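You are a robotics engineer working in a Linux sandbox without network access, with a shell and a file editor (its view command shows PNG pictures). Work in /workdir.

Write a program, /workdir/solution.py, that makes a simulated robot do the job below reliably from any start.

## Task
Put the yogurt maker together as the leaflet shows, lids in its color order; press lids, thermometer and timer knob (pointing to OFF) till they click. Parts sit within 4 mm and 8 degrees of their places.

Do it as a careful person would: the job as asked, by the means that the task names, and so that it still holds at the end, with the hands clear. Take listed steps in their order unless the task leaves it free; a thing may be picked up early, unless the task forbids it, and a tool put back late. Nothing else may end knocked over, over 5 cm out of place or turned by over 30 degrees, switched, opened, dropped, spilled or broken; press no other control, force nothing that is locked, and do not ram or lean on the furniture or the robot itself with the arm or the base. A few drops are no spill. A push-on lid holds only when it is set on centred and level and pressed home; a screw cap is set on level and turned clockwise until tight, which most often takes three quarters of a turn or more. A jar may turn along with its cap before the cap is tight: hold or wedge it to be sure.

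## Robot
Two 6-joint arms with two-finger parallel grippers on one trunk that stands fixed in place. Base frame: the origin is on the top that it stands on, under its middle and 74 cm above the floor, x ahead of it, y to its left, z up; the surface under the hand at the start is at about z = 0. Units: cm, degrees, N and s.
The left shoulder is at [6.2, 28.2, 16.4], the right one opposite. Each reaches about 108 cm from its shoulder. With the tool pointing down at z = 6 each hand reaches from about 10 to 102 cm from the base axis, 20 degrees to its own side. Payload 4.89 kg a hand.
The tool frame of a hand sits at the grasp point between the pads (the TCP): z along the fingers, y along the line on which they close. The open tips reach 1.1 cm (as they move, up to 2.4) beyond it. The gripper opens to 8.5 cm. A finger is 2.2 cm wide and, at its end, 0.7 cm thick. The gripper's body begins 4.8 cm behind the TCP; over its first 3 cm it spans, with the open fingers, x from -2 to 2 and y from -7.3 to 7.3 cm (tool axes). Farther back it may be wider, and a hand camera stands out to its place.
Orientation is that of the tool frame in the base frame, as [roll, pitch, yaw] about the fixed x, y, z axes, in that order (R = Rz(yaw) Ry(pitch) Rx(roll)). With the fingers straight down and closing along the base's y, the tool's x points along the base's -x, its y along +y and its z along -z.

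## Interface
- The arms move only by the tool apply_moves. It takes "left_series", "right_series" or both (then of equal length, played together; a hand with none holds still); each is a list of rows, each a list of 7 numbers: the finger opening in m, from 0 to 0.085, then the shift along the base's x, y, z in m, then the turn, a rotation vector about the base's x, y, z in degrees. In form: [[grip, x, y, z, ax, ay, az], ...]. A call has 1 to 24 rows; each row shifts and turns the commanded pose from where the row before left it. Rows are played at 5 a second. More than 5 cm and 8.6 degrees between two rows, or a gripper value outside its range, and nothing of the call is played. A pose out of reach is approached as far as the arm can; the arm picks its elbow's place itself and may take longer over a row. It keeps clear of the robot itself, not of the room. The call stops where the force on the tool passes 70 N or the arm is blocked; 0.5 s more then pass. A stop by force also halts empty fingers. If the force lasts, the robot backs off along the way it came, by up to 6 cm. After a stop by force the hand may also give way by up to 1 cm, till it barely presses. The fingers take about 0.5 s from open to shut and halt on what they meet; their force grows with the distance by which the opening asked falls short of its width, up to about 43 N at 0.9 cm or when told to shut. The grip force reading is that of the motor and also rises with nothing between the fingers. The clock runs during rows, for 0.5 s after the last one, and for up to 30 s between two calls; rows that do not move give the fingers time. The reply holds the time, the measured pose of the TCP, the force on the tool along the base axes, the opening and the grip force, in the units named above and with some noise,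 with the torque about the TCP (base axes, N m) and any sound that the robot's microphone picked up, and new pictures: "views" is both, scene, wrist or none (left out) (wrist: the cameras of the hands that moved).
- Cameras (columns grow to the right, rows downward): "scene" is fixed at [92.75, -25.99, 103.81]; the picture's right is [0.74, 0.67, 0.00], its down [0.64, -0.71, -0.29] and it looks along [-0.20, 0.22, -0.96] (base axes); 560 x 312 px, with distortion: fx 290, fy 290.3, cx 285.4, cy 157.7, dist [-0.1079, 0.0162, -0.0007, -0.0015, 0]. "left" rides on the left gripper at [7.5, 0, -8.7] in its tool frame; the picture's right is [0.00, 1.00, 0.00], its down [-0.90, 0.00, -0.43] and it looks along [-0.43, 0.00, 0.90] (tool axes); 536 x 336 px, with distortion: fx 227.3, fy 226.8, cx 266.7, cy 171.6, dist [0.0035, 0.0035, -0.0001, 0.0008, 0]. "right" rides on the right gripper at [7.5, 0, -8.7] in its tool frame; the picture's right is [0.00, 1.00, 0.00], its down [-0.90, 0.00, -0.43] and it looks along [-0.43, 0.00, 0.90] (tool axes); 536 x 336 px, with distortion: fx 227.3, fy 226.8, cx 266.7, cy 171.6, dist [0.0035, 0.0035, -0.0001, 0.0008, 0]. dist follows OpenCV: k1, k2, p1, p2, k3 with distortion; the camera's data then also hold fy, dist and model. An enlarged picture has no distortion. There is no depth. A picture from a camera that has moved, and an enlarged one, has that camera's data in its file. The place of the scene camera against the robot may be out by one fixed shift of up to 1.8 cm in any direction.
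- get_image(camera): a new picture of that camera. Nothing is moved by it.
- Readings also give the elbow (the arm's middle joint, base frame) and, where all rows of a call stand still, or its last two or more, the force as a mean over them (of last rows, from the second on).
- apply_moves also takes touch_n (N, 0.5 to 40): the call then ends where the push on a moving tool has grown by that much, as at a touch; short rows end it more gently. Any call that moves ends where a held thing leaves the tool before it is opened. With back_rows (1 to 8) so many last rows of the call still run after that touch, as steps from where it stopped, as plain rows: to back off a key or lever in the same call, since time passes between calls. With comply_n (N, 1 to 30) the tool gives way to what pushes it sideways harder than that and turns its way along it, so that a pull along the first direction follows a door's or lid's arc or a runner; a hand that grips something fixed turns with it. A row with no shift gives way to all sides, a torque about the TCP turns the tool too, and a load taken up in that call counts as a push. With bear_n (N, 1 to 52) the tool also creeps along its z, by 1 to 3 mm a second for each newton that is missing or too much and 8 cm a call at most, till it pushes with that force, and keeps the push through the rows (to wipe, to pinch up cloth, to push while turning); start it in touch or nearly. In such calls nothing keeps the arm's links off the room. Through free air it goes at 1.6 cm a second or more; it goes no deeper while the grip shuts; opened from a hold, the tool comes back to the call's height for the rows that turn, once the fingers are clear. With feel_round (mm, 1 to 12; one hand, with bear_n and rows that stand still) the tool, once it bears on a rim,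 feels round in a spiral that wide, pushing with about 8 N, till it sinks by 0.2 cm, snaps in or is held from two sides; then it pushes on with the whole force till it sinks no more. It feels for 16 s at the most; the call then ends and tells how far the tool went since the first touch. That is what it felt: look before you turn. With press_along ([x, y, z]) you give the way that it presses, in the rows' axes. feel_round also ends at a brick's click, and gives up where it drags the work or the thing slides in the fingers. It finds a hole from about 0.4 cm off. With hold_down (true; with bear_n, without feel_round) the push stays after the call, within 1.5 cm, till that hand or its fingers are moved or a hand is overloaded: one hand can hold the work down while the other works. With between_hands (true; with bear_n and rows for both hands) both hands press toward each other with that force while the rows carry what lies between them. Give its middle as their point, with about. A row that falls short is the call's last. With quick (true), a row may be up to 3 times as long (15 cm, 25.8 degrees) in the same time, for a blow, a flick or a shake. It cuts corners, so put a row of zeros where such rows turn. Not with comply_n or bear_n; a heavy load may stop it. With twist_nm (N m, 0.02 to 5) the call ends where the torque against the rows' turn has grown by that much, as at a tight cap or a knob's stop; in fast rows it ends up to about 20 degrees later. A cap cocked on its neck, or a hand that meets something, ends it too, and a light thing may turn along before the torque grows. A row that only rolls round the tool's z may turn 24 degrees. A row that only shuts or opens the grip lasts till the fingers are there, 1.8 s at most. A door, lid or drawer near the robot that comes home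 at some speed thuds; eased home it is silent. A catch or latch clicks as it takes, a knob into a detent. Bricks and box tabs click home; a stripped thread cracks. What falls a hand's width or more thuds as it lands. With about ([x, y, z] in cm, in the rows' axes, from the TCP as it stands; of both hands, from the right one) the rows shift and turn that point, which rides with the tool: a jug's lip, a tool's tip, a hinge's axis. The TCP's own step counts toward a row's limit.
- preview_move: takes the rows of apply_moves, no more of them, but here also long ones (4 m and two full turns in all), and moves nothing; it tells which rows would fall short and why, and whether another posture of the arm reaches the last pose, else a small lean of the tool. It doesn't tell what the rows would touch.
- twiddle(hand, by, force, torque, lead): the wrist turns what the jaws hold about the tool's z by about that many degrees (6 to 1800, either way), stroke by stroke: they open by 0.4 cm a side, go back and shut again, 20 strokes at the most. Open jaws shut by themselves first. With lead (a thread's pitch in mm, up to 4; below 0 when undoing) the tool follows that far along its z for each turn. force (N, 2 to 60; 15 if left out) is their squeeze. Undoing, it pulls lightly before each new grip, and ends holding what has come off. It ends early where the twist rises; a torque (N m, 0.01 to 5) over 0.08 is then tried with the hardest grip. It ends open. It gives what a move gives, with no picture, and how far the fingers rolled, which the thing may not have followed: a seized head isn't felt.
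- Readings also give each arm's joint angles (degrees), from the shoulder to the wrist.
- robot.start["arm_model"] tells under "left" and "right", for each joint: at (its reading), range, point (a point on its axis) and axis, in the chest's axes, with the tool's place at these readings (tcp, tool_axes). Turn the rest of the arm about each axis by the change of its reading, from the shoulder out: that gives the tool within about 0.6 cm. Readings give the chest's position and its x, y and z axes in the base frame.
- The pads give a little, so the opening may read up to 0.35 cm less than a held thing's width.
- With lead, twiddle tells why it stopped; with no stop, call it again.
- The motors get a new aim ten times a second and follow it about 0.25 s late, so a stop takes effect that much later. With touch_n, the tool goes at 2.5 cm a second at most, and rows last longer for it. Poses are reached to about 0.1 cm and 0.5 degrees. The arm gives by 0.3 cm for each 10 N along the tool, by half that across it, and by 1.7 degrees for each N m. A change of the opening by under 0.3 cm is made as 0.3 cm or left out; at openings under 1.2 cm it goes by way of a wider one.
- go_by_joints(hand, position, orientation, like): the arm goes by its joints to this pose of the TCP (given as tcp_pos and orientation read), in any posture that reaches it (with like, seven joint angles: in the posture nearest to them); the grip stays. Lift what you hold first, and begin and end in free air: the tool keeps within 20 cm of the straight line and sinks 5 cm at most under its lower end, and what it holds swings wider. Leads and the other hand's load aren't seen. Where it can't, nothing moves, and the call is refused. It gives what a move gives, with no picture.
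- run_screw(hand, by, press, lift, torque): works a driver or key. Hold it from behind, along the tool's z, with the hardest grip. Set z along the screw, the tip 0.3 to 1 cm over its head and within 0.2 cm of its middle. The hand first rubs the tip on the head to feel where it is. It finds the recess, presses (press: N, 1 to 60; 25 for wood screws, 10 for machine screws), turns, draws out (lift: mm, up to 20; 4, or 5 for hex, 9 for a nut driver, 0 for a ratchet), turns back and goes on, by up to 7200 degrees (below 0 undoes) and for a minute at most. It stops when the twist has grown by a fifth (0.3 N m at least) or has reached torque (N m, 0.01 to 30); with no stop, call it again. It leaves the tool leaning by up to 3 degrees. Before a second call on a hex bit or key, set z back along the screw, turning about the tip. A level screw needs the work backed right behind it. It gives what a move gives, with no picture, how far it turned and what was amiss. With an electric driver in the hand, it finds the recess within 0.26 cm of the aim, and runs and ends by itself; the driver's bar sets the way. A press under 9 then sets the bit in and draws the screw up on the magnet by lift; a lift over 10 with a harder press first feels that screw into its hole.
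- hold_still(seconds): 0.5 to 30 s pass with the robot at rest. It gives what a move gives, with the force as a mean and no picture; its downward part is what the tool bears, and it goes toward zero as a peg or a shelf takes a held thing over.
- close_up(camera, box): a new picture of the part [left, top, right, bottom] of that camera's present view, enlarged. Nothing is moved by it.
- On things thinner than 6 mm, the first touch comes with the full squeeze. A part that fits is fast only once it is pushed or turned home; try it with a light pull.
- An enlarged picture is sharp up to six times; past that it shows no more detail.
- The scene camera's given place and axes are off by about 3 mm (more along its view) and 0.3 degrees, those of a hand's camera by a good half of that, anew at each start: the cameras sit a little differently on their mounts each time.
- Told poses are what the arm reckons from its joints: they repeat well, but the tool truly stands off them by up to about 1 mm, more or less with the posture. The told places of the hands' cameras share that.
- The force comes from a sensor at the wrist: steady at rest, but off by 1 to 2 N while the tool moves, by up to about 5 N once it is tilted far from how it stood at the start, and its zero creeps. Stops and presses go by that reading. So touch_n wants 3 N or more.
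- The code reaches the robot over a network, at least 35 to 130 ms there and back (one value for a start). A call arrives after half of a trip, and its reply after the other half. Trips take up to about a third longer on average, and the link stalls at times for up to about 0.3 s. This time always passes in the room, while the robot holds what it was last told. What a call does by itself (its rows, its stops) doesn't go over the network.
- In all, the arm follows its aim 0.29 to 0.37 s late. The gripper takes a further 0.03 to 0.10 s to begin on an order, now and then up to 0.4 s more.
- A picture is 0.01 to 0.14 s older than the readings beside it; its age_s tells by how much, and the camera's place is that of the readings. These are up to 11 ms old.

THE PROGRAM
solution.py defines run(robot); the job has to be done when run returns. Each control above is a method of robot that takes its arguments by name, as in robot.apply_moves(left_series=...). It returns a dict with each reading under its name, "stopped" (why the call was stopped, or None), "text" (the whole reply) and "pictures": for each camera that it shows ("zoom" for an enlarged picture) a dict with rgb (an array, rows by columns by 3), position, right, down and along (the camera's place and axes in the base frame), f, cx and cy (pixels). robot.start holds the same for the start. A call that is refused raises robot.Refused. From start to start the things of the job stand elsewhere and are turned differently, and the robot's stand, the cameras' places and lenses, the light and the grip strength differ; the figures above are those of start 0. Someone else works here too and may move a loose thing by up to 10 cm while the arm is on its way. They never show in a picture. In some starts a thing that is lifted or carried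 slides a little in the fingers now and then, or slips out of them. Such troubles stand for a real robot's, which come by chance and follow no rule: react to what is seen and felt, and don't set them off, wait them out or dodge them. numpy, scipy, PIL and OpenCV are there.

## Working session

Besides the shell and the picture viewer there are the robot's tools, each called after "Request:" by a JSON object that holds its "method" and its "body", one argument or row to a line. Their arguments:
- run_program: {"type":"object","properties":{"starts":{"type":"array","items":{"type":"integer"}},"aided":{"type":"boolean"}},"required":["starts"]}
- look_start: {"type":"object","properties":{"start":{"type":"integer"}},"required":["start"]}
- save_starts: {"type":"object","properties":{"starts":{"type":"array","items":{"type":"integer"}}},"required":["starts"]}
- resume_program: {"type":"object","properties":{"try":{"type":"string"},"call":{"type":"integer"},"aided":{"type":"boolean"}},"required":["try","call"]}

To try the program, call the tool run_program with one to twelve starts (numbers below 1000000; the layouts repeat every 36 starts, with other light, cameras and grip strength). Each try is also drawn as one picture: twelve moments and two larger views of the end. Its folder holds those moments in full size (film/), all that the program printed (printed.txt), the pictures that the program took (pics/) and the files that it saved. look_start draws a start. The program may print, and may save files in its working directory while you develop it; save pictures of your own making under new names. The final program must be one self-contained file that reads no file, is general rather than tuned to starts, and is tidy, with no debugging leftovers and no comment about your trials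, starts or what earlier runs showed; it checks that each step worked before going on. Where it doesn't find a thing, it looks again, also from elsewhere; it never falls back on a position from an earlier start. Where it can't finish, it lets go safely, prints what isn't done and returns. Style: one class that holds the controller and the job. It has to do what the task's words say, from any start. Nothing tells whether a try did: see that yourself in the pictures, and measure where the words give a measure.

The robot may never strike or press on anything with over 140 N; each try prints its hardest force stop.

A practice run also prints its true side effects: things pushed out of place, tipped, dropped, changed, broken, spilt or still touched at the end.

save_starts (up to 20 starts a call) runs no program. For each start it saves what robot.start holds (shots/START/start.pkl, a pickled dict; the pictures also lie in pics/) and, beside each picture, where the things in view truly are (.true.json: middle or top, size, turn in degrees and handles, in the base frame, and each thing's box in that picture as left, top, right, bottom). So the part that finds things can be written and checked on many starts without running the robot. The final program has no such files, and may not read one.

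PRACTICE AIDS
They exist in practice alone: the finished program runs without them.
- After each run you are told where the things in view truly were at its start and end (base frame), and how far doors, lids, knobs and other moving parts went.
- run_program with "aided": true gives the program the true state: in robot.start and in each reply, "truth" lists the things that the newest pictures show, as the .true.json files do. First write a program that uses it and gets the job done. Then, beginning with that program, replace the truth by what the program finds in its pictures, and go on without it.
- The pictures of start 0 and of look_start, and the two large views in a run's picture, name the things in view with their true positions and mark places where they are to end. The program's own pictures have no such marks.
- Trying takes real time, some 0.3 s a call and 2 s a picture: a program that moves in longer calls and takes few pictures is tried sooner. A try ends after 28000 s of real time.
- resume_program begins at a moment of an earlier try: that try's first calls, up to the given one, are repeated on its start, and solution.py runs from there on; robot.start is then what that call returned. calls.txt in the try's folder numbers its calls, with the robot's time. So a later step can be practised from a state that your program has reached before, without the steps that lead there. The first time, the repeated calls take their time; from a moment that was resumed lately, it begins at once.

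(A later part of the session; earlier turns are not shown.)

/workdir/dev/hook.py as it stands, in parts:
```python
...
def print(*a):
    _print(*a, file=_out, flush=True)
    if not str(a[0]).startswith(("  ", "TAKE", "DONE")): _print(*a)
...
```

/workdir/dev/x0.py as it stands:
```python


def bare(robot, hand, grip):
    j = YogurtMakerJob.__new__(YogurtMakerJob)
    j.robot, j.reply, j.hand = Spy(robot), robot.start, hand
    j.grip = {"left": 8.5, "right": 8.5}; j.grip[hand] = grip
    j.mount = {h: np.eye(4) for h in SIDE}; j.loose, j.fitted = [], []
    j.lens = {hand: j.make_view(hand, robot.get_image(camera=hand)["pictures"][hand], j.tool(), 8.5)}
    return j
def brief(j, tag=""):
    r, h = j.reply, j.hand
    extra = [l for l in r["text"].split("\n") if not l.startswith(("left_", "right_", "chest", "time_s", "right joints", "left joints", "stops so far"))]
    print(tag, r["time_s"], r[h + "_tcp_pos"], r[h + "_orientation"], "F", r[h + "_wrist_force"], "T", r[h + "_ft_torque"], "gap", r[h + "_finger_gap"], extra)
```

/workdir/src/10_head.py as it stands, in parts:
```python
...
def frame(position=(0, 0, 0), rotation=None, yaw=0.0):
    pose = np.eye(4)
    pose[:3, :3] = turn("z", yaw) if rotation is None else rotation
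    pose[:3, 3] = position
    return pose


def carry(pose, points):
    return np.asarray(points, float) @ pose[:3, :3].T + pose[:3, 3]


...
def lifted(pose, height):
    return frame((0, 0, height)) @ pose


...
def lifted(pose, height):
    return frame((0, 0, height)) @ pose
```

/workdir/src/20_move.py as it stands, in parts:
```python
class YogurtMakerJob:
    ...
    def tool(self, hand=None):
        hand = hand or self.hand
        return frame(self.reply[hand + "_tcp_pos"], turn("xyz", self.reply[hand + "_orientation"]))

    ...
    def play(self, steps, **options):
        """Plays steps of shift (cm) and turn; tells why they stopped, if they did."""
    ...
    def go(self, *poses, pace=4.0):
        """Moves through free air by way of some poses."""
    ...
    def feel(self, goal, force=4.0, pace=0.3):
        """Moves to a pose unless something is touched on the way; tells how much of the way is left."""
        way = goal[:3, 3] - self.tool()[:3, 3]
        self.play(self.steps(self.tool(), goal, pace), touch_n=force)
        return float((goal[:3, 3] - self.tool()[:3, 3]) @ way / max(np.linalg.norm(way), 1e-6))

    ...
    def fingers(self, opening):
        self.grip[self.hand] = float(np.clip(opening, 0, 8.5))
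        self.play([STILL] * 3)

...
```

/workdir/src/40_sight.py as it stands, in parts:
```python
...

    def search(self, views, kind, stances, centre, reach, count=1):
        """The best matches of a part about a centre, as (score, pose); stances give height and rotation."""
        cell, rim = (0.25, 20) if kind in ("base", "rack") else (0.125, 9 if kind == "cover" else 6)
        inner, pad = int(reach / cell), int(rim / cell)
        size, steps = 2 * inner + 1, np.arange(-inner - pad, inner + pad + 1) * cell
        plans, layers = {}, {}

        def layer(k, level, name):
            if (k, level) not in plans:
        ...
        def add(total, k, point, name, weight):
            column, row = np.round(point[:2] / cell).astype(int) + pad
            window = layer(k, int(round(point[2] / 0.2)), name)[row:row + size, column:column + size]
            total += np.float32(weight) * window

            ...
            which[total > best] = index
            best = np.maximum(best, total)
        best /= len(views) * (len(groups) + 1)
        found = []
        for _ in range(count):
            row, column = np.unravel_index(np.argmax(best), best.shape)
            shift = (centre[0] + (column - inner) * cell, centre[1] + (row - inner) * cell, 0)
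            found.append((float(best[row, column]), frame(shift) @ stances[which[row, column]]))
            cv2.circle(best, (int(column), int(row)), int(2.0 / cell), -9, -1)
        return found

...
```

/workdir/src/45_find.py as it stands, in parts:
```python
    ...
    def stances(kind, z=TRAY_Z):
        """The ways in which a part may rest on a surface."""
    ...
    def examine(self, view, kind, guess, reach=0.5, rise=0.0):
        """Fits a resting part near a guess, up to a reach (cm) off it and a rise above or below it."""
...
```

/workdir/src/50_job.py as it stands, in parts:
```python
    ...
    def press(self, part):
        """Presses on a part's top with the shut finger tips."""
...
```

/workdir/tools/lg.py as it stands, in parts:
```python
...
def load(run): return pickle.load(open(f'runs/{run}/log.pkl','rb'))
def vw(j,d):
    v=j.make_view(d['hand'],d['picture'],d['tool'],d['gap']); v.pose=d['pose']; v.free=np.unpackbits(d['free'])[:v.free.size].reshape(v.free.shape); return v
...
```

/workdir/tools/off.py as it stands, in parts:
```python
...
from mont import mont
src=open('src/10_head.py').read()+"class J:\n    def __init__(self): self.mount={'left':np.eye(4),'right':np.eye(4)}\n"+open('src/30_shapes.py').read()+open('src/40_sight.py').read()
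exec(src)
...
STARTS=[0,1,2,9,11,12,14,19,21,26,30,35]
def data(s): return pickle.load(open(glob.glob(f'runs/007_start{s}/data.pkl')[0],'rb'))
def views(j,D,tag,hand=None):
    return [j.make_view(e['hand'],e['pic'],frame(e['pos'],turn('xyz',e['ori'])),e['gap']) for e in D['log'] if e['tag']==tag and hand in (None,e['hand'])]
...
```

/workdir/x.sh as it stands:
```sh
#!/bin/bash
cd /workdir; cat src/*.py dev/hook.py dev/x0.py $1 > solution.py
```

Request:
{"method": "resume_program", "body": {
  "try": "015_start1",
  "call": 260,
  "aided": true
}}

```text
start 1: the program ran to its end; ended at 437 s after 34 calls; force stops 0; side effects: none; picture: runs/016_start1/film.png
truly, at the start (base frame, cm): yogurt maker base middle [51.8, -10.5, 2.9], turned 89.0 degrees; jar rack middle [43.2, -37.6, 2.8], turned 89.0 degrees; yogurt jar middle [63.4, -45.7, 3.9], turned 89.0 degrees; yogurt jar middle [55.5, -45.6, 3.9], turned 89.0 degrees; yogurt jar middle [63.6, -37.8, 3.9], turned 89.0 degrees; yogurt jar middle [55.7, -37.7, 3.9], turned 89.0 degrees; yogurt jar middle [63.7, -29.9, 3.9], turned 89.0 degrees; yogurt jar middle [55.8, -29.8, 3.9], turned 89.0 degrees; clear cover middle [44.9, 18.6, 4.4], turned 90.0 degrees; red jar lid middle [57.8, 17.6, 1.1], turned 90.0 degrees; red jar lid middle [65.6, 25.6, 1.1], turned 90.0 degrees; yellow jar lid middle [66.3, 10.8, 1.1], turned -6.0 degrees; yellow jar lid middle [57.8, 25.6, 1.1], turned 90.0 degrees; blue jar lid middle [65.6, 17.6, 1.1], turned 90.0 degrees; blue jar lid middle [57.8, 9.6, 1.1], turned 90.0 degrees; dial thermometer middle [58.2, 31.8, 2.2], turned -139.0 degrees
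truly, at the end (base frame, cm): yogurt maker base middle [51.8, -10.5, 2.9], turned 89.0 degrees; jar rack middle [49.8, -10.5, 4.5], turned 88.0 degrees; yogurt jar middle [53.9, -3.3, 5.6], turned 129.0 degrees; yogurt jar middle [46.1, -3.1, 5.6], turned 45.0 degrees; yogurt jar middle [53.6, -10.6, 5.6], turned 49.0 degrees; yogurt jar middle [45.8, -10.3, 5.6], turned 129.0 degrees; yogurt jar middle [53.4, -17.8, 5.6], turned 9.0 degrees; yogurt jar middle [45.7, -17.5, 5.6], turned 89.0 degrees; clear cover middle [44.9, 18.6, 4.4], turned 90.0 degrees; red jar lid middle [53.5, -17.8, 8.9], turned 90.0 degrees; red jar lid middle [65.6, 25.6, 1.1], turned 90.0 degrees; yellow jar lid middle [66.3, 10.8, 1.1], turned -6.0 degrees; yellow jar lid middle [57.8, 25.6, 1.1], turned 90.0 degrees; blue jar lid middle [65.6, 17.6, 1.1], turned 90.0 degrees; blue jar lid middle [57.8, 9.6, 1.1], turned 90.0 degrees; dial thermometer middle [57.8, 31.7, 2.2], turned -172.0 degrees
begin [{'name': 'red jar lid', 'centre': [53.5, -17.8, 8.9], 'size': [5.3, 5.3, 1.2], 'yaw': 90.0, 'tilt': 0, 'foot_top_z': [8.2, 9.5]}] tool z 10.53 [-1.0, -0.8, 1.1]
push 10.53 [-1.2, -0.5, 4.3]
push 10.52 [-2.2, 0.6, 8.3]
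push 10.51 [-3.0, 1.1, 12.1]
push 10.5 [-1.7, 1.6, 15.7]
pushed [{'name': 'red jar lid', 'centre': [53.5, -17.8, 8.8], 'size': [5.3, 5.3, 1.2], 'yaw': 90.0, 'tilt': 0, 'foot_top_z': [8.2, 9.5]}] tool z 10.5 [-1.7, 1.6, 15.7]
eased [{'name': 'red jar lid', 'centre': [53.5, -17.8, 8.9], 'size': [5.3, 5.3, 1.2], 'yaw': 90.0, 'tilt': 0, 'foot_top_z': [8.2, 9.5]}] tool z 10.53 [-0.9, -1.0, 1.0]
open [{'name': 'red jar lid', 'centre': [53.5, -17.8, 8.9], 'size': [5.3, 5.3, 1.2], 'yaw': 90.0, 'tilt': 0, 'foot_top_z': [8.2, 9.5]}] tool z 10.53 [-0.9, -0.8, 0.3]
pressed [{'name': 'red jar lid', 'centre': [53.5, -17.8, 8.9], 'size': [5.3, 5.3, 1.2], 'yaw': 90.0, 'tilt': 0, 'foot_top_z': [8.2, 9.5]}] tool z 15.91 [-1.3, -0.4, -1.2]
```

```bash
cd /workdir && cat runs/016_start1/log.txt | grep -v "^begin\|^push\|^eased\|^open\|^pressed" | cut -c1-200; grep -h "fit \(red\|yellow\|blue\)" runs/015_start*/log.txt | sed -E 's/.*err \[([^]]*)\].*/\1/' | awk '{printf "%s ", $3}'; echo; grep -h "push\|HEARD" runs/015_start*/log.txt | sed -E 's/ +c[0-9]+ //; s/ snapped//; s/ *HEARD.*/H/' | tr '\n' ';'
```

```text
  HEARD 409.5 ['heard: snap']
  c12 feel in press left 0.94 F [-1.3, 0.2, 0.6]
  c27 push 50 peak 51.7 dz 0.00 snapped False
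-0.18 0.02 0.02 0.02 0.02 0.02 0.02 0.02 0.02 0.02 0.02 0.02 0.02 0.02 0.02 0.02 0.02 0.02 0.02 0.02 0.02 0.02 0.02 0.02 
push 12 peak 14.2 dz 0.00 False;H;push 50 peak 24.5 dz -0.06 True;push 12 peak 15.5 dz 0.00 False;H;push 12 peak 16.1 dz 0.01 False;H;push 50 peak 20.2 dz 0.01 True;H;push 12 peak 14.0 dz -0.07 True;H;push 12 peak 15.5 dz -0.06 True;push 12 peak 12.2 dz 0.00 False;H;push 50 peak 17.1 dz -0.09 True;push 12 peak 13.5 dz 0.00 False;H;push 50 peak 22.5 dz -0.03 True;push 12 peak 15.3 dz 0.01 False;H;push 50 peak 20.8 dz -0.04 True;push 12 peak 15.7 dz 0.02 False;H;push 50 peak 20.1 dz -0.07 True;push 12 peak 14.9 dz -0.01 False;H;push 50 peak 24.0 dz -0.03 True;push 12 peak 14.5 dz 0.02 False;H;push 50 peak 14.3 dz -0.06 True;push 12 peak 15.4 dz 0.00 False;H;push 50 peak 24.8 dz -0.01 True;push 12 peak 13.9 dz 0.00 False;H;push 50 peak 18.3 dz -0.07 True;push 12 peak 13.6 dz 0.00 False;H;push 50 peak 18.9 dz -0.05 True;push 12 peak 13.7 dz 0.01 False;H;push 50 peak 24.5 dz -0.05 True;push 12 peak 13.2 dz 0.00 False;H;push 50 peak 25.4 dz -0.01 True;push 12 peak 16.2 dz 0.00 False;H;push 50 peak 21.2 dz -0.07 True;push 12 peak 13.4 dz 0.00 False;H;push 50 peak 21.5 dz -0.02 True;push 12 peak 14.7 dz -0.02 False;H;push 50 peak 18.4 dz -0.03 True;push 12 peak 14.6 dz 0.00 False;H;push 50 peak 18.7 dz -0.06 True;push 12 peak 13.7 dz 0.00 False;H;push 50 peak 18.7 dz -0.06 True;push 12 peak 17.7 dz 0.00 False;H;push 50 peak 34.8 dz -0.01 True;push 12 peak 13.6 dz 0.01 False;H;push 50 peak 17.9 dz -0.06 True;push 12 peak 13.9 dz -0.01 False;H;push 50 peak 22.2 dz -0.02 True;push 12 peak 13.7 dz 0.01 False;H;push 50 peak 26.7 dz -0.01 True;push 12 peak 16.6 dz 0.00 False;H;push 50 peak 20.8 dz -0.07 True;push 12 peak 16.3 dz 0.00 False;H;push 50 peak 23.0 dz -0.03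 True;push 12 peak 16.0 dz 0.00 False;H;push 50 peak 21.3 dz -0.05 True;
```

```bash
cd /workdir && cat > dev/x1.py <<'E'
def run(robot):
    j = bare(robot, "left", 2.4)
    j.load = None; j.snapped = False
    def th(tag):
        r = robot.get_image(camera="left"); t=[(t["centre"],t["yaw"],t["tilt"]) for t in r["truth"] if "thermo" in t["name"] or "cover" in t["name"]]; print(tag, t, "tool z", j.tool()[2,3], j.reply["left_wrist_force"])
    th("begin")
    o=[]
    for k in range(7):
        j.play([[0,0,-0.1,0,0,0]]*2); o.append(f"{j.tool()[2,3]:.2f}:{j.reply['left_wrist_force'][2]}")
    print("push",o); th("half")
    j.play([[0,0,0,0,0,5]]*8); th("turned 40"); print("torque",j.reply["left_ft_torque"])
    j.play([[0,0,0,0,0,-5]]*8); th("back"); o=[]
    for k in range(14):
        j.play([[0,0,-0.1,0,0,0]]*2); o.append(f"{j.tool()[2,3]:.2f}:{j.reply['left_wrist_force'][2]}{'!' if j.snapped else ''}")
        if j.snapped or j.reply['left_wrist_force'][2]>30: break
    print("push",o); th("end")
    j.play([[0,0,0.1,0,0,0]]*2); j.fingers(4.5); th("open")
    if not j.snapped:
        j.press(SimpleNamespace(kind="thermometer",pose=frame((47.4,0.2,12.2)))); print("snapped", j.snapped, j.robot.peak)
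    j.go(lifted(j.tool(),4)); th("pressed")
E
./x.sh dev/x1.py
```

```text
(no output)
```

Request:
{"method": "resume_program", "body": {
  "try": "015_start3",
  "call": 524,
  "aided": true
}}

```text
start 3: the program ran to its end; ended at 831 s after 30 calls; force stops 0; side effects: none; picture: runs/017_start3/film.png
truly, at the start (base frame, cm): yogurt maker base middle [49.6, -7.0, 2.9], turned 90.0 degrees; jar rack middle [39.6, -34.7, 2.8], turned 93.0 degrees; yogurt jar middle [60.3, -41.5, 3.9], turned 93.0 degrees; yogurt jar middle [52.5, -41.9, 3.9], turned 93.0 degrees; yogurt jar middle [60.0, -33.7, 3.9], turned 93.0 degrees; yogurt jar middle [52.1, -34.0, 3.9], turned 93.0 degrees; yogurt jar middle [59.6, -25.8, 3.9], turned 93.0 degrees; yogurt jar middle [51.7, -26.1, 3.9], turned 93.0 degrees; clear cover middle [39.0, 21.9, 4.4], turned 91.0 degrees; red jar lid middle [51.9, 21.0, 1.1], turned 91.0 degrees; red jar lid middle [59.6, 29.1, 1.1], turned 91.0 degrees; yellow jar lid middle [59.8, 13.1, 1.1], turned 91.0 degrees; yellow jar lid middle [51.8, 29.0, 1.1], turned 91.0 degrees; blue jar lid middle [59.7, 21.1, 1.1], turned 91.0 degrees; blue jar lid middle [52.0, 13.0, 1.1], turned 91.0 degrees; dial thermometer middle [56.9, 35.9, 3.4], turned 91.0 degrees
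truly, at the end (base frame, cm): yogurt maker base middle [49.6, -7.0, 2.9], turned 90.0 degrees; jar rack middle [47.5, -7.0, 4.5], turned 90.0 degrees; yogurt jar middle [51.3, 0.2, 5.6], turned 133.0 degrees; yogurt jar middle [43.6, 0.1, 5.6], turned 53.0 degrees; yogurt jar middle [51.5, -7.0, 5.6], turned 134.0 degrees; yogurt jar middle [43.7, -6.9, 5.6], turned 133.0 degrees; yogurt jar middle [51.4, -14.1, 5.6], turned 93.0 degrees; yogurt jar middle [43.7, -14.2, 5.6], turned -180.0 degrees; clear cover middle [47.4, -7.1, 8.9], turned 90.0 degrees; red jar lid middle [43.7, -14.2, 8.7], turned 91.0 degrees; red jar lid middle [51.4, -14.1, 8.7], turned 126.0 degrees; yellow jar lid middle [51.5, -7.0, 8.7], turned 126.0 degrees; yellow jar lid middle [43.7, -6.9, 8.7], turned 91.0 degrees; blue jar lid middle [51.3, 0.2, 8.7], turned 91.0 degrees; blue jar lid middle [43.6, 0.1, 8.7], turned 91.0 degrees; dial thermometer middle [47.4, 0.1, 9.7], turned 95.0 degrees
begin [([47.4, -7.1, 8.9], 90.0, 0), ([47.4, 0.1, 12.1], 90.0, 1)] tool z 15.72 [-0.2, -1.0, -1.1]
push ['15.76:4.6', '15.70:6.5', '15.62:9.5', '15.27:6.3', '15.08:7.0', '15.05:9.3', '15.00:12.9']
half [([47.4, -7.1, 8.9], 90.0, 0), ([47.4, 0.1, 11.3], 90.0, 0)] tool z 15.0 [0.3, 1.7, 12.9]
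turned 40 [([47.4, -7.1, 8.9], 90.0, 0), ([47.4, 0.1, 11.2], 130.0, 0)] tool z 14.9 [1.8, -1.0, 11.3]
torque [0.11, -0.01, 0.03]
back [([47.4, -7.1, 8.9], 90.0, 0), ([47.4, 0.1, 11.2], 90.0, 0)] tool z 14.85 [-1.2, 0.6, 10.9]
push ['14.85:12.7', '14.85:17.3', '14.82:20.7', '14.65:23.0', '14.32:17.7', '13.98:16.1', '13.79:16.7', '13.59:16.6', '13.38:16.3', '13.17:17.1!']
end [([47.4, -7.1, 8.9], 90.0, 0), ([47.4, 0.1, 9.7], 95.0, 2)] tool z 13.17 [-0.4, 1.1, 17.1]
open [([47.4, -7.1, 8.9], 90.0, 0), ([47.4, 0.1, 9.7], 95.0, 1)] tool z 13.17 [0.1, -0.1, 0.3]
pressed [([47.4, -7.1, 8.9], 90.0, 0), ([47.4, 0.1, 9.7], 95.0, 1)] tool z 16.59 [0.6, -0.6, -0.4]
```

```bash
cd /workdir && cat > dev/x1.py <<'E'
def run(robot):
    j = bare(robot, "left", 2.4)
    j.load = None; j.snapped = False
    def th(tag):
        r = robot.get_image(camera="left"); t=[(t["centre"],t["yaw"],t["tilt"]) for t in r["truth"] if "thermo" in t["name"] or "cover" in t["name"]]; print(tag, t, "tool z", j.tool()[2,3], j.reply["left_wrist_force"]); return t
    j.fingers(4.5); t=th("open")
    j.go(lifted(j.tool(),2.6)); j.fingers(0)
    j.feel(lifted(j.tool(),-2),pace=0.2); th("touch")
    for n in range(3):
        o=[]
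        for k in range(7):
            j.play([[0,0,-0.1,0,0,0]]*2); o.append(f"{j.tool()[2,3]:.2f}:{j.reply['left_wrist_force'][2]}{'!' if j.snapped else ''}")
            if j.snapped or j.reply['left_wrist_force'][2]>45: break
        print("push",o); th("now")
        if j.snapped or j.reply['left_wrist_force'][2]>45: break
    j.go(lifted(j.tool(),4)); th("pressed")
E
./x.sh dev/x1.py
```

```text
(no output)
```

Request:
{"method": "resume_program", "body": {
  "try": "015_start3",
  "call": 524,
  "aided": true
}}

```text
start 3: the program ran to its end; ended at 827 s after 27 calls; force stops 0; side effects: none; picture: runs/018_start3/film.png
truly, at the start (base frame, cm): yogurt maker base middle [49.6, -7.0, 2.9], turned 90.0 degrees; jar rack middle [39.6, -34.7, 2.8], turned 93.0 degrees; yogurt jar middle [60.3, -41.5, 3.9], turned 93.0 degrees; yogurt jar middle [52.5, -41.9, 3.9], turned 93.0 degrees; yogurt jar middle [60.0, -33.7, 3.9], turned 93.0 degrees; yogurt jar middle [52.1, -34.0, 3.9], turned 93.0 degrees; yogurt jar middle [59.6, -25.8, 3.9], turned 93.0 degrees; yogurt jar middle [51.7, -26.1, 3.9], turned 93.0 degrees; clear cover middle [39.0, 21.9, 4.4], turned 91.0 degrees; red jar lid middle [51.9, 21.0, 1.1], turned 91.0 degrees; red jar lid middle [59.6, 29.1, 1.1], turned 91.0 degrees; yellow jar lid middle [59.8, 13.1, 1.1], turned 91.0 degrees; yellow jar lid middle [51.8, 29.0, 1.1], turned 91.0 degrees; blue jar lid middle [59.7, 21.1, 1.1], turned 91.0 degrees; blue jar lid middle [52.0, 13.0, 1.1], turned 91.0 degrees; dial thermometer middle [56.9, 35.9, 3.4], turned 91.0 degrees
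truly, at the end (base frame, cm): yogurt maker base middle [49.6, -7.0, 2.9], turned 90.0 degrees; jar rack middle [47.5, -7.0, 4.5], turned 90.0 degrees; yogurt jar middle [51.3, 0.2, 5.6], turned 133.0 degrees; yogurt jar middle [43.6, 0.1, 5.6], turned 53.0 degrees; yogurt jar middle [51.5, -7.0, 5.6], turned 134.0 degrees; yogurt jar middle [43.7, -6.9, 5.6], turned 133.0 degrees; yogurt jar middle [51.4, -14.1, 5.6], turned 93.0 degrees; yogurt jar middle [43.7, -14.2, 5.6], turned -180.0 degrees; clear cover middle [47.4, -7.1, 8.9], turned 90.0 degrees; red jar lid middle [43.7, -14.2, 8.7], turned 91.0 degrees; red jar lid middle [51.4, -14.1, 8.7], turned 126.0 degrees; yellow jar lid middle [51.5, -7.0, 8.7], turned 126.0 degrees; yellow jar lid middle [43.7, -6.9, 8.7], turned 91.0 degrees; blue jar lid middle [51.3, 0.2, 8.7], turned 91.0 degrees; blue jar lid middle [43.6, 0.1, 8.7], turned 91.0 degrees; dial thermometer middle [47.4, 0.1, 9.8], turned 90.0 degrees
open [([47.4, -7.1, 8.9], 90.0, 0), ([47.4, 0.1, 12.1], 90.0, 1)] tool z 15.75 [-0.3, -0.7, 0.2]
touch [([47.4, -7.1, 8.9], 90.0, 0), ([47.4, 0.1, 12.0], 90.0, 0)] tool z 16.92 [0.3, -0.1, 0.3]
push ['16.91:4.2', '16.89:6.7', '16.55:5.7', '16.37:6.1', '16.25:6.8', '16.20:10.6', '16.15:13.0']
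now [([47.4, -7.1, 8.9], 90.0, 0), ([47.4, 0.1, 11.3], 90.0, 0)] tool z 16.15 [-1.2, 0.1, 13.0]
push ['16.07:18.0', '16.03:21.1', '16.00:25.0', '15.60:18.2', '15.29:17.0', '15.06:16.2', '14.89:16.3']
now [([47.4, -7.1, 8.9], 90.0, 0), ([47.4, 0.1, 10.0], 90.0, 0)] tool z 14.89 [-2.3, 0.5, 16.3]
push ['14.69:15.7!']
now [([47.4, -7.1, 8.9], 90.0, 0), ([47.4, 0.1, 9.8], 90.0, 1)] tool z 14.69 [-1.4, 1.7, 15.7]
pressed [([47.4, -7.1, 8.9], 90.0, 0), ([47.4, 0.1, 9.8], 90.0, 1)] tool z 17.92 [0.2, 0.2, -0.4]
```

Request:
{"method": "resume_program", "body": {
  "try": "015_start15",
  "call": 538,
  "aided": true
}}

```text
start 15: the program ran to its end; ended at 836 s after 25 calls; force stops 0; side effects: none; picture: runs/019_start15/film.png
truly, at the start (base frame, cm): yogurt maker base middle [48.0, 3.5, 2.9], turned -87.0 degrees; jar rack middle [39.7, -27.4, 2.8], turned 96.0 degrees; yogurt jar middle [60.8, -33.2, 3.9], turned 96.0 degrees; yogurt jar middle [52.9, -34.0, 3.9], turned 96.0 degrees; yogurt jar middle [58.9, -24.8, 3.9], turned -149.0 degrees; yogurt jar middle [52.2, -26.1, 3.9], turned 96.0 degrees; yogurt jar middle [59.3, -17.5, 3.9], turned 96.0 degrees; yogurt jar middle [51.4, -18.3, 3.9], turned 96.0 degrees; clear cover middle [39.3, 32.0, 4.4], turned 90.0 degrees; red jar lid middle [52.2, 31.0, 1.1], turned 90.0 degrees; red jar lid middle [60.0, 39.0, 1.1], turned 90.0 degrees; yellow jar lid middle [60.0, 23.0, 1.1], turned 90.0 degrees; yellow jar lid middle [51.5, 40.6, 1.1], turned -3.0 degrees; blue jar lid middle [60.0, 31.0, 1.1], turned 90.0 degrees; blue jar lid middle [52.2, 23.0, 1.1], turned 90.0 degrees; dial thermometer middle [57.3, 45.8, 3.4], turned 90.0 degrees
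truly, at the end (base frame, cm): yogurt maker base middle [48.0, 3.5, 2.9], turned -87.0 degrees; jar rack middle [50.1, 3.6, 4.5], turned 93.0 degrees; yogurt jar middle [46.7, -3.9, 5.6], turned 141.0 degrees; yogurt jar middle [54.4, -3.5, 5.6], turned 56.0 degrees; yogurt jar middle [46.4, 3.3, 5.6], turned 131.0 degrees; yogurt jar middle [46.1, 10.5, 5.6], turned 15.0 degrees; yogurt jar middle [53.8, 10.9, 5.6], turned 171.0 degrees; clear cover middle [50.3, 3.7, 8.9], turned -87.0 degrees; red jar lid middle [46.1, 10.5, 8.7], turned 90.0 degrees; red jar lid middle [53.8, 10.9, 8.7], turned 125.0 degrees; yellow jar lid middle [54.1, 3.8, 8.7], turned 140.0 degrees; yellow jar lid middle [46.4, 3.3, 8.7], turned -3.0 degrees; blue jar lid middle [46.7, -3.9, 8.7], turned 90.0 degrees; blue jar lid middle [54.4, -3.5, 8.7], turned 84.0 degrees; dial thermometer middle [50.7, -3.5, 9.8], turned -86.0 degrees; timer knob middle [39.8, -4.3, 4.9], turned -86.0 degrees
open [([50.3, 3.7, 8.9], -87.0, 0), ([50.6, -3.5, 12.1], -86.0, 0)] tool z 15.82 [0.2, -0.3, 0.4]
touch [([50.3, 3.7, 8.9], -87.0, 0), ([50.7, -3.5, 12.0], -86.0, 2)] tool z 16.92 [0.3, -0.1, 0.9]
push ['16.93:5.0', '16.83:7.6', '16.52:4.7', '16.38:5.7', '16.21:5.5', '16.15:9.6', '16.11:12.0']
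now [([50.3, 3.7, 8.9], -87.0, 0), ([50.7, -3.5, 11.3], -86.0, 1)] tool z 16.11 [-1.0, 0.9, 12.0]
push ['16.06:14.6', '16.02:18.0', '15.54:12.5', '15.31:12.9', '15.11:12.5', '14.85:12.3', '14.70:12.9!']
now [([50.3, 3.7, 8.9], -87.0, 0), ([50.7, -3.5, 9.8], -86.0, 0)] tool z 14.7 [-1.4, 0.4, 12.9]
pressed [([50.3, 3.7, 8.9], -87.0, 0), ([50.7, -3.5, 9.8], -86.0, 0)] tool z 18.14 [-0.1, -0.2, 0.1]
```

```bash
cd /workdir
sed -i "s#open('src/30_shapes.py').read()+open('src/40_sight.py').read()#open('src/30_shapes.py').read()+open('src/40_sight.py').read()+open('src/45_find.py').read()#" tools/off.py
cat > tools/t10.py <<'E'
exec(open('tools/ev.py').read())
cal=pickle.load(open('v/cal.pkl','rb'))
C=[]
for s in STARTS:
    D=data(s); t=[t for t in D['truth'] if 'thermo' in t['name']][0]
    for tag in ('thermo','tray'):
        for v in views(j,D,tag,'left'):
            if s in cal and 'left' in cal[s]: v.pose=v.told@cal[s]['left']
            C.append((f'{s}{tag}',v,t))
for r in ('015_start1','015_start35'):
    seen=set()
    for e in load(r):
        if e['kind']=='thermometer' and e['what']=='sight' and e['index'] not in seen: seen.add(e['index']); C.append((f"{r[9:]}#{e['index']}",vw(j,e['views'][-1]),e['true']))
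if __name__=='__main__':
  for name,v,t in C:
    if 'tray' in name: continue
    t0=time.time(); c=np.array(t['centre']); F=j.search([v],'thermometer',j.stances('thermometer'),c[:2]+(.5,-.5),4,5,0.6); t1=time.time()
    fits=[j.examine(v,'thermometer',p) for _,p in F]
    print(name,t['tilt'],f'{t1-t0:.1f}s',' | '.join(f"{sc:.2f} m{f.match:.2f} e{np.linalg.norm(carry(f.pose,(0,0,-2.5))-c):.1f}" for (sc,_),f in zip(F,fits)), f"s{fits[0].seen:.2f}")
E
python3 - <<'E'
import pickle
c=pickle.load(open('/workdir/v/cal.pkl','rb')); print(type(c), list(c.items())[0] if isinstance(c,dict) else c[0])
p='/workdir/src/40_sight.py'; s=open(p).read()
s=s.replace("def search(self, views, kind, stances, centre, reach, count=1):","def search(self, views, kind, stances, centre, reach, count=1, spacing=2.0):").replace("int(2.0 / cell), -9","int(spacing / cell), -9")
open(p,'w').write(s)
E
```

```text
<class 'dict'> (0, {'left': array([[ 0.99999151, -0.00383668,  0.0015021 , -0.10399324],
       [ 0.00383413,  0.9999912 ,  0.00170043,  0.06958719],
       [-0.00150862, -0.00169465,  0.99999743, -0.01514333],
       [ 0.        ,  0.        ,  0.        ,  1.        ]]), 'right': array([[ 9.99997270e-01,  2.18175818e-03,  8.36461860e-04,
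         3.22078958e-01],
       [-2.18191012e-03,  9.99997603e-01,  1.80771702e-04,
         1.68673949e-01],
       [-8.36065455e-04, -1.82596293e-04,  9.99999634e-01,
         3.20374242e-01],
       [ 0.00000000e+00,  0.00000000e+00,  0.00000000e+00,
         1.00000000e+00]])})
```

```bash
cd /workdir && ls && wc -l src/*.py dev/hook.py && cat src/10_head.py src/20_move.py
```

```text
build.sh
dev
pics
runs
shots
solution.py
src
start0
tools
v
x.sh
  134 src/10_head.py
  117 src/20_move.py
  149 src/30_shapes.py
  225 src/40_sight.py
  171 src/45_find.py
  294 src/50_job.py
   77 dev/hook.py
 1167 total
"""Puts the yogurt maker together: knob, rack, jars, lids, cover, thermometer.

The hand cameras find each part by its known outline. A held part is measured in
the fingers and its seat is measured below it before the part is set down.
Lengths are in cm, angles in degrees, poses are 4 x 4 matrices.
"""
from types import SimpleNamespace

import cv2
import numpy as np
from scipy.ndimage import gaussian_filter1d
from scipy.optimize import least_squares
from scipy.spatial.transform import Rotation

UP = np.array([0.0, 0.0, 1.0])
SIDE = {"left": 1, "right": -1}
OTHER = {"left": "right", "right": "left"}
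CAMERA = np.array([7.5, 0.0, -8.7])

# The base's frame has its origin under the middle of the well, with x to the
# right and y to the back for someone who faces the panel.
TRAY_Z, WELL_Z, PANEL_Z, LEDGE_Z, RIM_Z = 0.5, 2.2, 4.0, 5.0, 5.7
SHAFT = (7.45, -10.8)
LABELS = {"red": (-11.0, -6.65), "yellow": (-6.42, -2.07), "blue": (-1.83, 2.53)}
PANEL_EDGES = [((a + 0.3, -10.9, b - 0.3, -10.9), (0, 1), colour) for colour, (a, b) in LABELS.items()] + [
    ((-11, -12.1, -11, -11.2), (-1, 0), "red"), ((2.53, -12.1, 2.53, -11.2), (1, 0), "blue"),
    ((-11, -9.1, 11, -9.1), (0, 1), "dark"), ((3, -12.41, 11, -12.41), (0, -1), "dark"),
    ((-11.4, -10.8, -11.4, -9.3), (-1, 0), "dark"), ((11.4, -12.2, 11.4, -9.3), (1, 0), "dark")]
HOLES = [(x, y) for x in (-7.2, 0.0, 7.2) for y in (3.9, -3.9)]
PIN_R, SHAFT_H = 0.2, 0.9
HOLE_R, PLATE_H, POST_H = 2.54, 2.21, 4.6
KNOB_R, KNOB_H = 1.37, 1.75
JAR_R, JAR_H, MOUTH_R = 2.4, 6.8, 2.063
BODY_R, FOOT_0, FOOT_F = 2.1, 0.41, 0.32
BEAD_R, PLATE_T = 0.093, 0.28
LID_R, LID_H, LID_SINK = 2.63, 1.24, 0.9
COVER_H, HANDLE_R, HANDLE_H = 5.55, 1.44, 7.65
GROMMET_X, GROMMET_R, GROMMET_H = 7.2, 0.88, 6.0
HEAD_R, HEAD_H, STEM_R, STEM_L, NEEDLE_AT = 1.695, 1.2, 0.16, 3.8, 166.0
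HOLDER_R, HOLDER_H, BORE_R = 0.8, 4.3, 0.255

# Width between the pads, opening, and heights of the finger tips and of the part's top.
GRASP = {"knob": (2.7, 4.2, 0.35, KNOB_H), "rack": (2.7, 5.4, 1.1, PLATE_H),
         "jar": (4.8, 6.3, JAR_H - 3.0, JAR_H), "cover": (2.9, 5.0, COVER_H + 0.45, HANDLE_H),
         "thermometer": (3.4, 5.0, -1.1, 0.0), **{c: (5.3, 6.6, 0.25, LID_H) for c in LABELS}}
STOCK = {"right": {"knob": 1, "rack": 1, "jar": 6},
         "left": {"cover": 1, **{colour: 2 for colour in LABELS}, "thermometer": 1, "holder": 1}}
# How far a part overlaps what it goes onto, and which part has a socket how far below its seat.
ENTRY = {"knob": SHAFT_H, "rack": RIM_Z - WELL_Z, "jar": PLATE_H, "cover": RIM_Z - LEDGE_Z, "thermometer": STEM_L,
         **{colour: 1.0 for colour in LABELS}}
SOCKET = {"knob": ("shaft", 0.0), "thermometer": ("grommet", HEAD_H)}
ROUND, LARGE, SNAPS = ("jar", *LABELS), ("rack", "cover"), ("knob", "thermometer", *LABELS)
# How far the turn of a part is searched about a guess.
SPIN = {"base": 2, "rack": 2, "cover": 2, "knob": 10, "thermometer": 8}
STILL, WRIST_RANGE = [0.0] * 6, 165.0

# What is more inside an edge than outside it, as weights of red, green, blue.
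TINT = {"any": (0, 0, 0), "light": (0.33, 0.34, 0.33),
        "dark": (-0.33, -0.34, -0.33), "green": (-1, 1, 0), "red": (0.7, -0.7, 0),
        "yellow": (0.4, 0.4, -0.8), "blue": (-0.5, -0.5, 1)}


def turn(axis, angle):
    return Rotation.from_euler(axis, angle, degrees=True).as_matrix()


def frame(position=(0, 0, 0), rotation=None, yaw=0.0):
    pose = np.eye(4)
    pose[:3, :3] = turn("z", yaw) if rotation is None else rotation
    pose[:3, 3] = position
    return pose


def carry(pose, points):
    return np.asarray(points, float) @ pose[:3, :3].T + pose[:3, 3]


def heading(vector):
    return float(np.degrees(np.arctan2(vector[1], vector[0])))


def wrap(angle):
    return (angle + 180.0) % 360.0 - 180.0


def tilt(pose):
    return float(np.degrees(np.arccos(np.clip(pose[2, 2], -1, 1))))


def apart(a, b):
    """The level distance between two poses."""
    return float(np.linalg.norm(a[:2, 3] - b[:2, 3]))


def ramp(x, low, high):
    return np.clip((x - low) / (high - low), 0, 1)


def downward(yaw):
    """The tool's rotation with the fingers straight down; at 0 the camera is on the robot's side."""
    return turn("z", yaw) @ np.diag([-1.0, 1.0, -1.0])


def leaning(yaw, lean):
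    """The tool's rotation with the wrist leant away from the camera's side."""
    return turn("z", yaw) @ turn("y", lean) @ downward(0)


def tip_reach(gap):
    """How far the finger tips stand beyond the TCP at an opening."""
    return float(np.interp(gap, [0, 3, 5, 6.5, 8.5], [2.42, 2.36, 2.1, 1.77, 1.08]))


def lifted(pose, height):
    return frame((0, 0, height)) @ pose


def backed(tool, distance):
    return tool @ frame((0, 0, -distance))


def nudged(pose, step, axes, pivot):
    """A pose after a step of shift and turn, given in some axes, about a pivot."""
    spin = Rotation.from_rotvec(axes @ step[3:], degrees=True).as_matrix()
    return frame(pivot + axes @ step[:3] - spin @ pivot, spin) @ pose


def inverse(pose):
    return np.linalg.inv(pose)



def lifted(pose, height):
    return frame((0, 0, height)) @ pose


class YogurtMakerJob:
    """Controller and job. A step that fails raises RuntimeError and is tried again."""

    def __init__(self, robot):
        self.robot, self.reply, self.hand = robot, robot.start, "right"
        self.grip = {hand: 8.5 for hand in SIDE}
        self.mount = {hand: np.eye(4) for hand in SIDE}
        self.lens = {hand: self.make_view(hand, robot.start["pictures"][hand], self.tool(hand), 8.5) for hand in SIDE}
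        self.base = SimpleNamespace(kind="base", pose=frame((57, 0, 0)))
        self.loose, self.fitted, self.emptied = [], [], []
        self.load, self.snapped = None, False

    @staticmethod
    def need(value, trouble):
        if value is None or value is False or value is np.False_:
            raise RuntimeError(trouble)
        return value

    # ---------------------------------------------------------------- moving

    def tool(self, hand=None):
        hand = hand or self.hand
        return frame(self.reply[hand + "_tcp_pos"], turn("xyz", self.reply[hand + "_orientation"]))

    def gap(self):
        return self.reply[self.hand + "_finger_gap"]

    def play(self, steps, **options):
        """Plays steps of shift (cm) and turn; tells why they stopped, if they did."""
        rows = [[self.grip[self.hand] / 100, *(float(x) / 100 for x in step[:3]), *map(float, step[3:])]
                for step in steps]
        for first in range(0, len(rows), 24):
            self.reply = self.robot.apply_moves(**{self.hand + "_series": rows[first:first + 24]}, **options)
            self.snapped |= any(line.startswith("heard") and ("snap" in line or "click" in line)
                                for line in self.reply["text"].splitlines())
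            if self.load and self.gap() < max(self.load.width - 0.6, 0.4 * self.load.width):
                part, part.pose, self.load = self.load.part, self.tool() @ self.load.held, None
                raise RuntimeError(f"the {part.kind} slipped out of the fingers")
            if self.reply["stopped"]:
                break
        return self.reply["stopped"]

    def yaw(self, pose):
        """The yaw of a tool pose, within the turn that the working hand's wrist can make."""
        middle = -15 * SIDE[self.hand]
        return wrap(heading(pose[:3, 1]) - 90 - middle) + middle

    def strain(self, pose):
        """By how much the wrist would have to turn past its range for a tool pose."""
        ahead, inward = pose[0, 3] - 6.2, 42 - SIDE[self.hand] * pose[1, 3]
        swing = np.degrees(np.arctan2(inward, ahead) - np.arcsin(min(1, 13.3 / np.hypot(ahead, inward))))
        return max(0.0, abs(swing + SIDE[self.hand] * self.yaw(pose)) - WRIST_RANGE)

    def steps(self, start, end, pace):
        """A straight way between two poses that keeps the wrist within its range."""
        yaw, shift = self.yaw(start), end[:3, 3] - start[:3, 3]
        spin = self.yaw(end) - yaw
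        first = turn("z", -yaw) @ start[:3, :3]
        lean = Rotation.from_matrix(turn("z", -yaw - spin) @ end[:3, :3] @ first.T).as_rotvec(degrees=True)
        count = int(max(np.linalg.norm(shift) / pace, np.hypot(spin, np.linalg.norm(lean)) / 8)) + 1
        way = [Rotation.from_euler("z", yaw + t * spin, degrees=True) * Rotation.from_rotvec(t * lean, degrees=True)
               for t in np.linspace(0, 1, count + 1)]
        return [[*shift / count, *(b * a.inv()).as_rotvec(degrees=True)] for a, b in zip(way, way[1:])]

    def go(self, *poses, pace=4.0):
        """Moves through free air by way of some poses."""
        steps = []
        for start, end in zip((self.tool(), *poses), poses):
            steps += self.steps(start, end, pace) + [STILL]
        stopped = self.play(steps)
        self.need(not stopped, f"the arm was stopped: {stopped}")
        self.need(np.linalg.norm(self.tool()[:3, 3] - poses[-1][:3, 3]) < 1.0, "a pose is out of reach")

    def feel(self, goal, force=4.0, pace=0.3):
        """Moves to a pose unless something is touched on the way; tells how much of the way is left."""
        way = goal[:3, 3] - self.tool()[:3, 3]
        self.play(self.steps(self.tool(), goal, pace), touch_n=force)
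        return float((goal[:3, 3] - self.tool()[:3, 3]) @ way / max(np.linalg.norm(way), 1e-6))

    def settle(self, goal):
        """Takes out the error that a move has left; the joints make no turns of under half a degree."""
        for _ in range(5):
            step = np.sum(self.steps(self.tool(), goal, 4.0), 0)
            step[3:] *= np.abs(step[3:]) > 0.28
            if np.linalg.norm(step[:3] * (1, 1, 0.4)) < 0.05 and not step[3:].any():
                break
            count = int(max(np.linalg.norm(step[:3]), np.linalg.norm(step[3:]) / 4)) + 1
            self.play([step / count] * count + [STILL])

    def above(self, tool):
        """A tool pose, raised if need be till the fingers and their load clear all parts."""
        lowest = tool[2, 3] - 3.0
        if self.load:
            lowest = min(lowest, carry(tool @ self.load.held, self.hull(self.load.part.kind))[:, 2].min())
        top = self.obstacles(self.load and self.load.part)[:, 2].max()
        return lifted(tool, max(0.0, max(top, TRAY_Z + JAR_H) + 2.0 - lowest))

    def travel(self, goal):
        """Goes to a pose: up, across above everything, and down by feel."""
        self.go(self.above(self.tool()), self.above(goal))
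        if self.tool()[2, 3] > goal[2, 3] + 0.3:
            self.need(self.feel(goal, 5.0, 0.45) < 0.3, "something is in the hand's way")

    def fingers(self, opening):
        self.grip[self.hand] = float(np.clip(opening, 0, 8.5))
        self.play([STILL] * 3)

    def park(self):
        self.travel(frame((48, 42 * SIDE[self.hand], 36), downward(0)))

    def use(self, hand):
        """Makes a hand the working one, with the other out of its way."""
        if hand != self.hand:
            self.park()
            self.hand = hand
```

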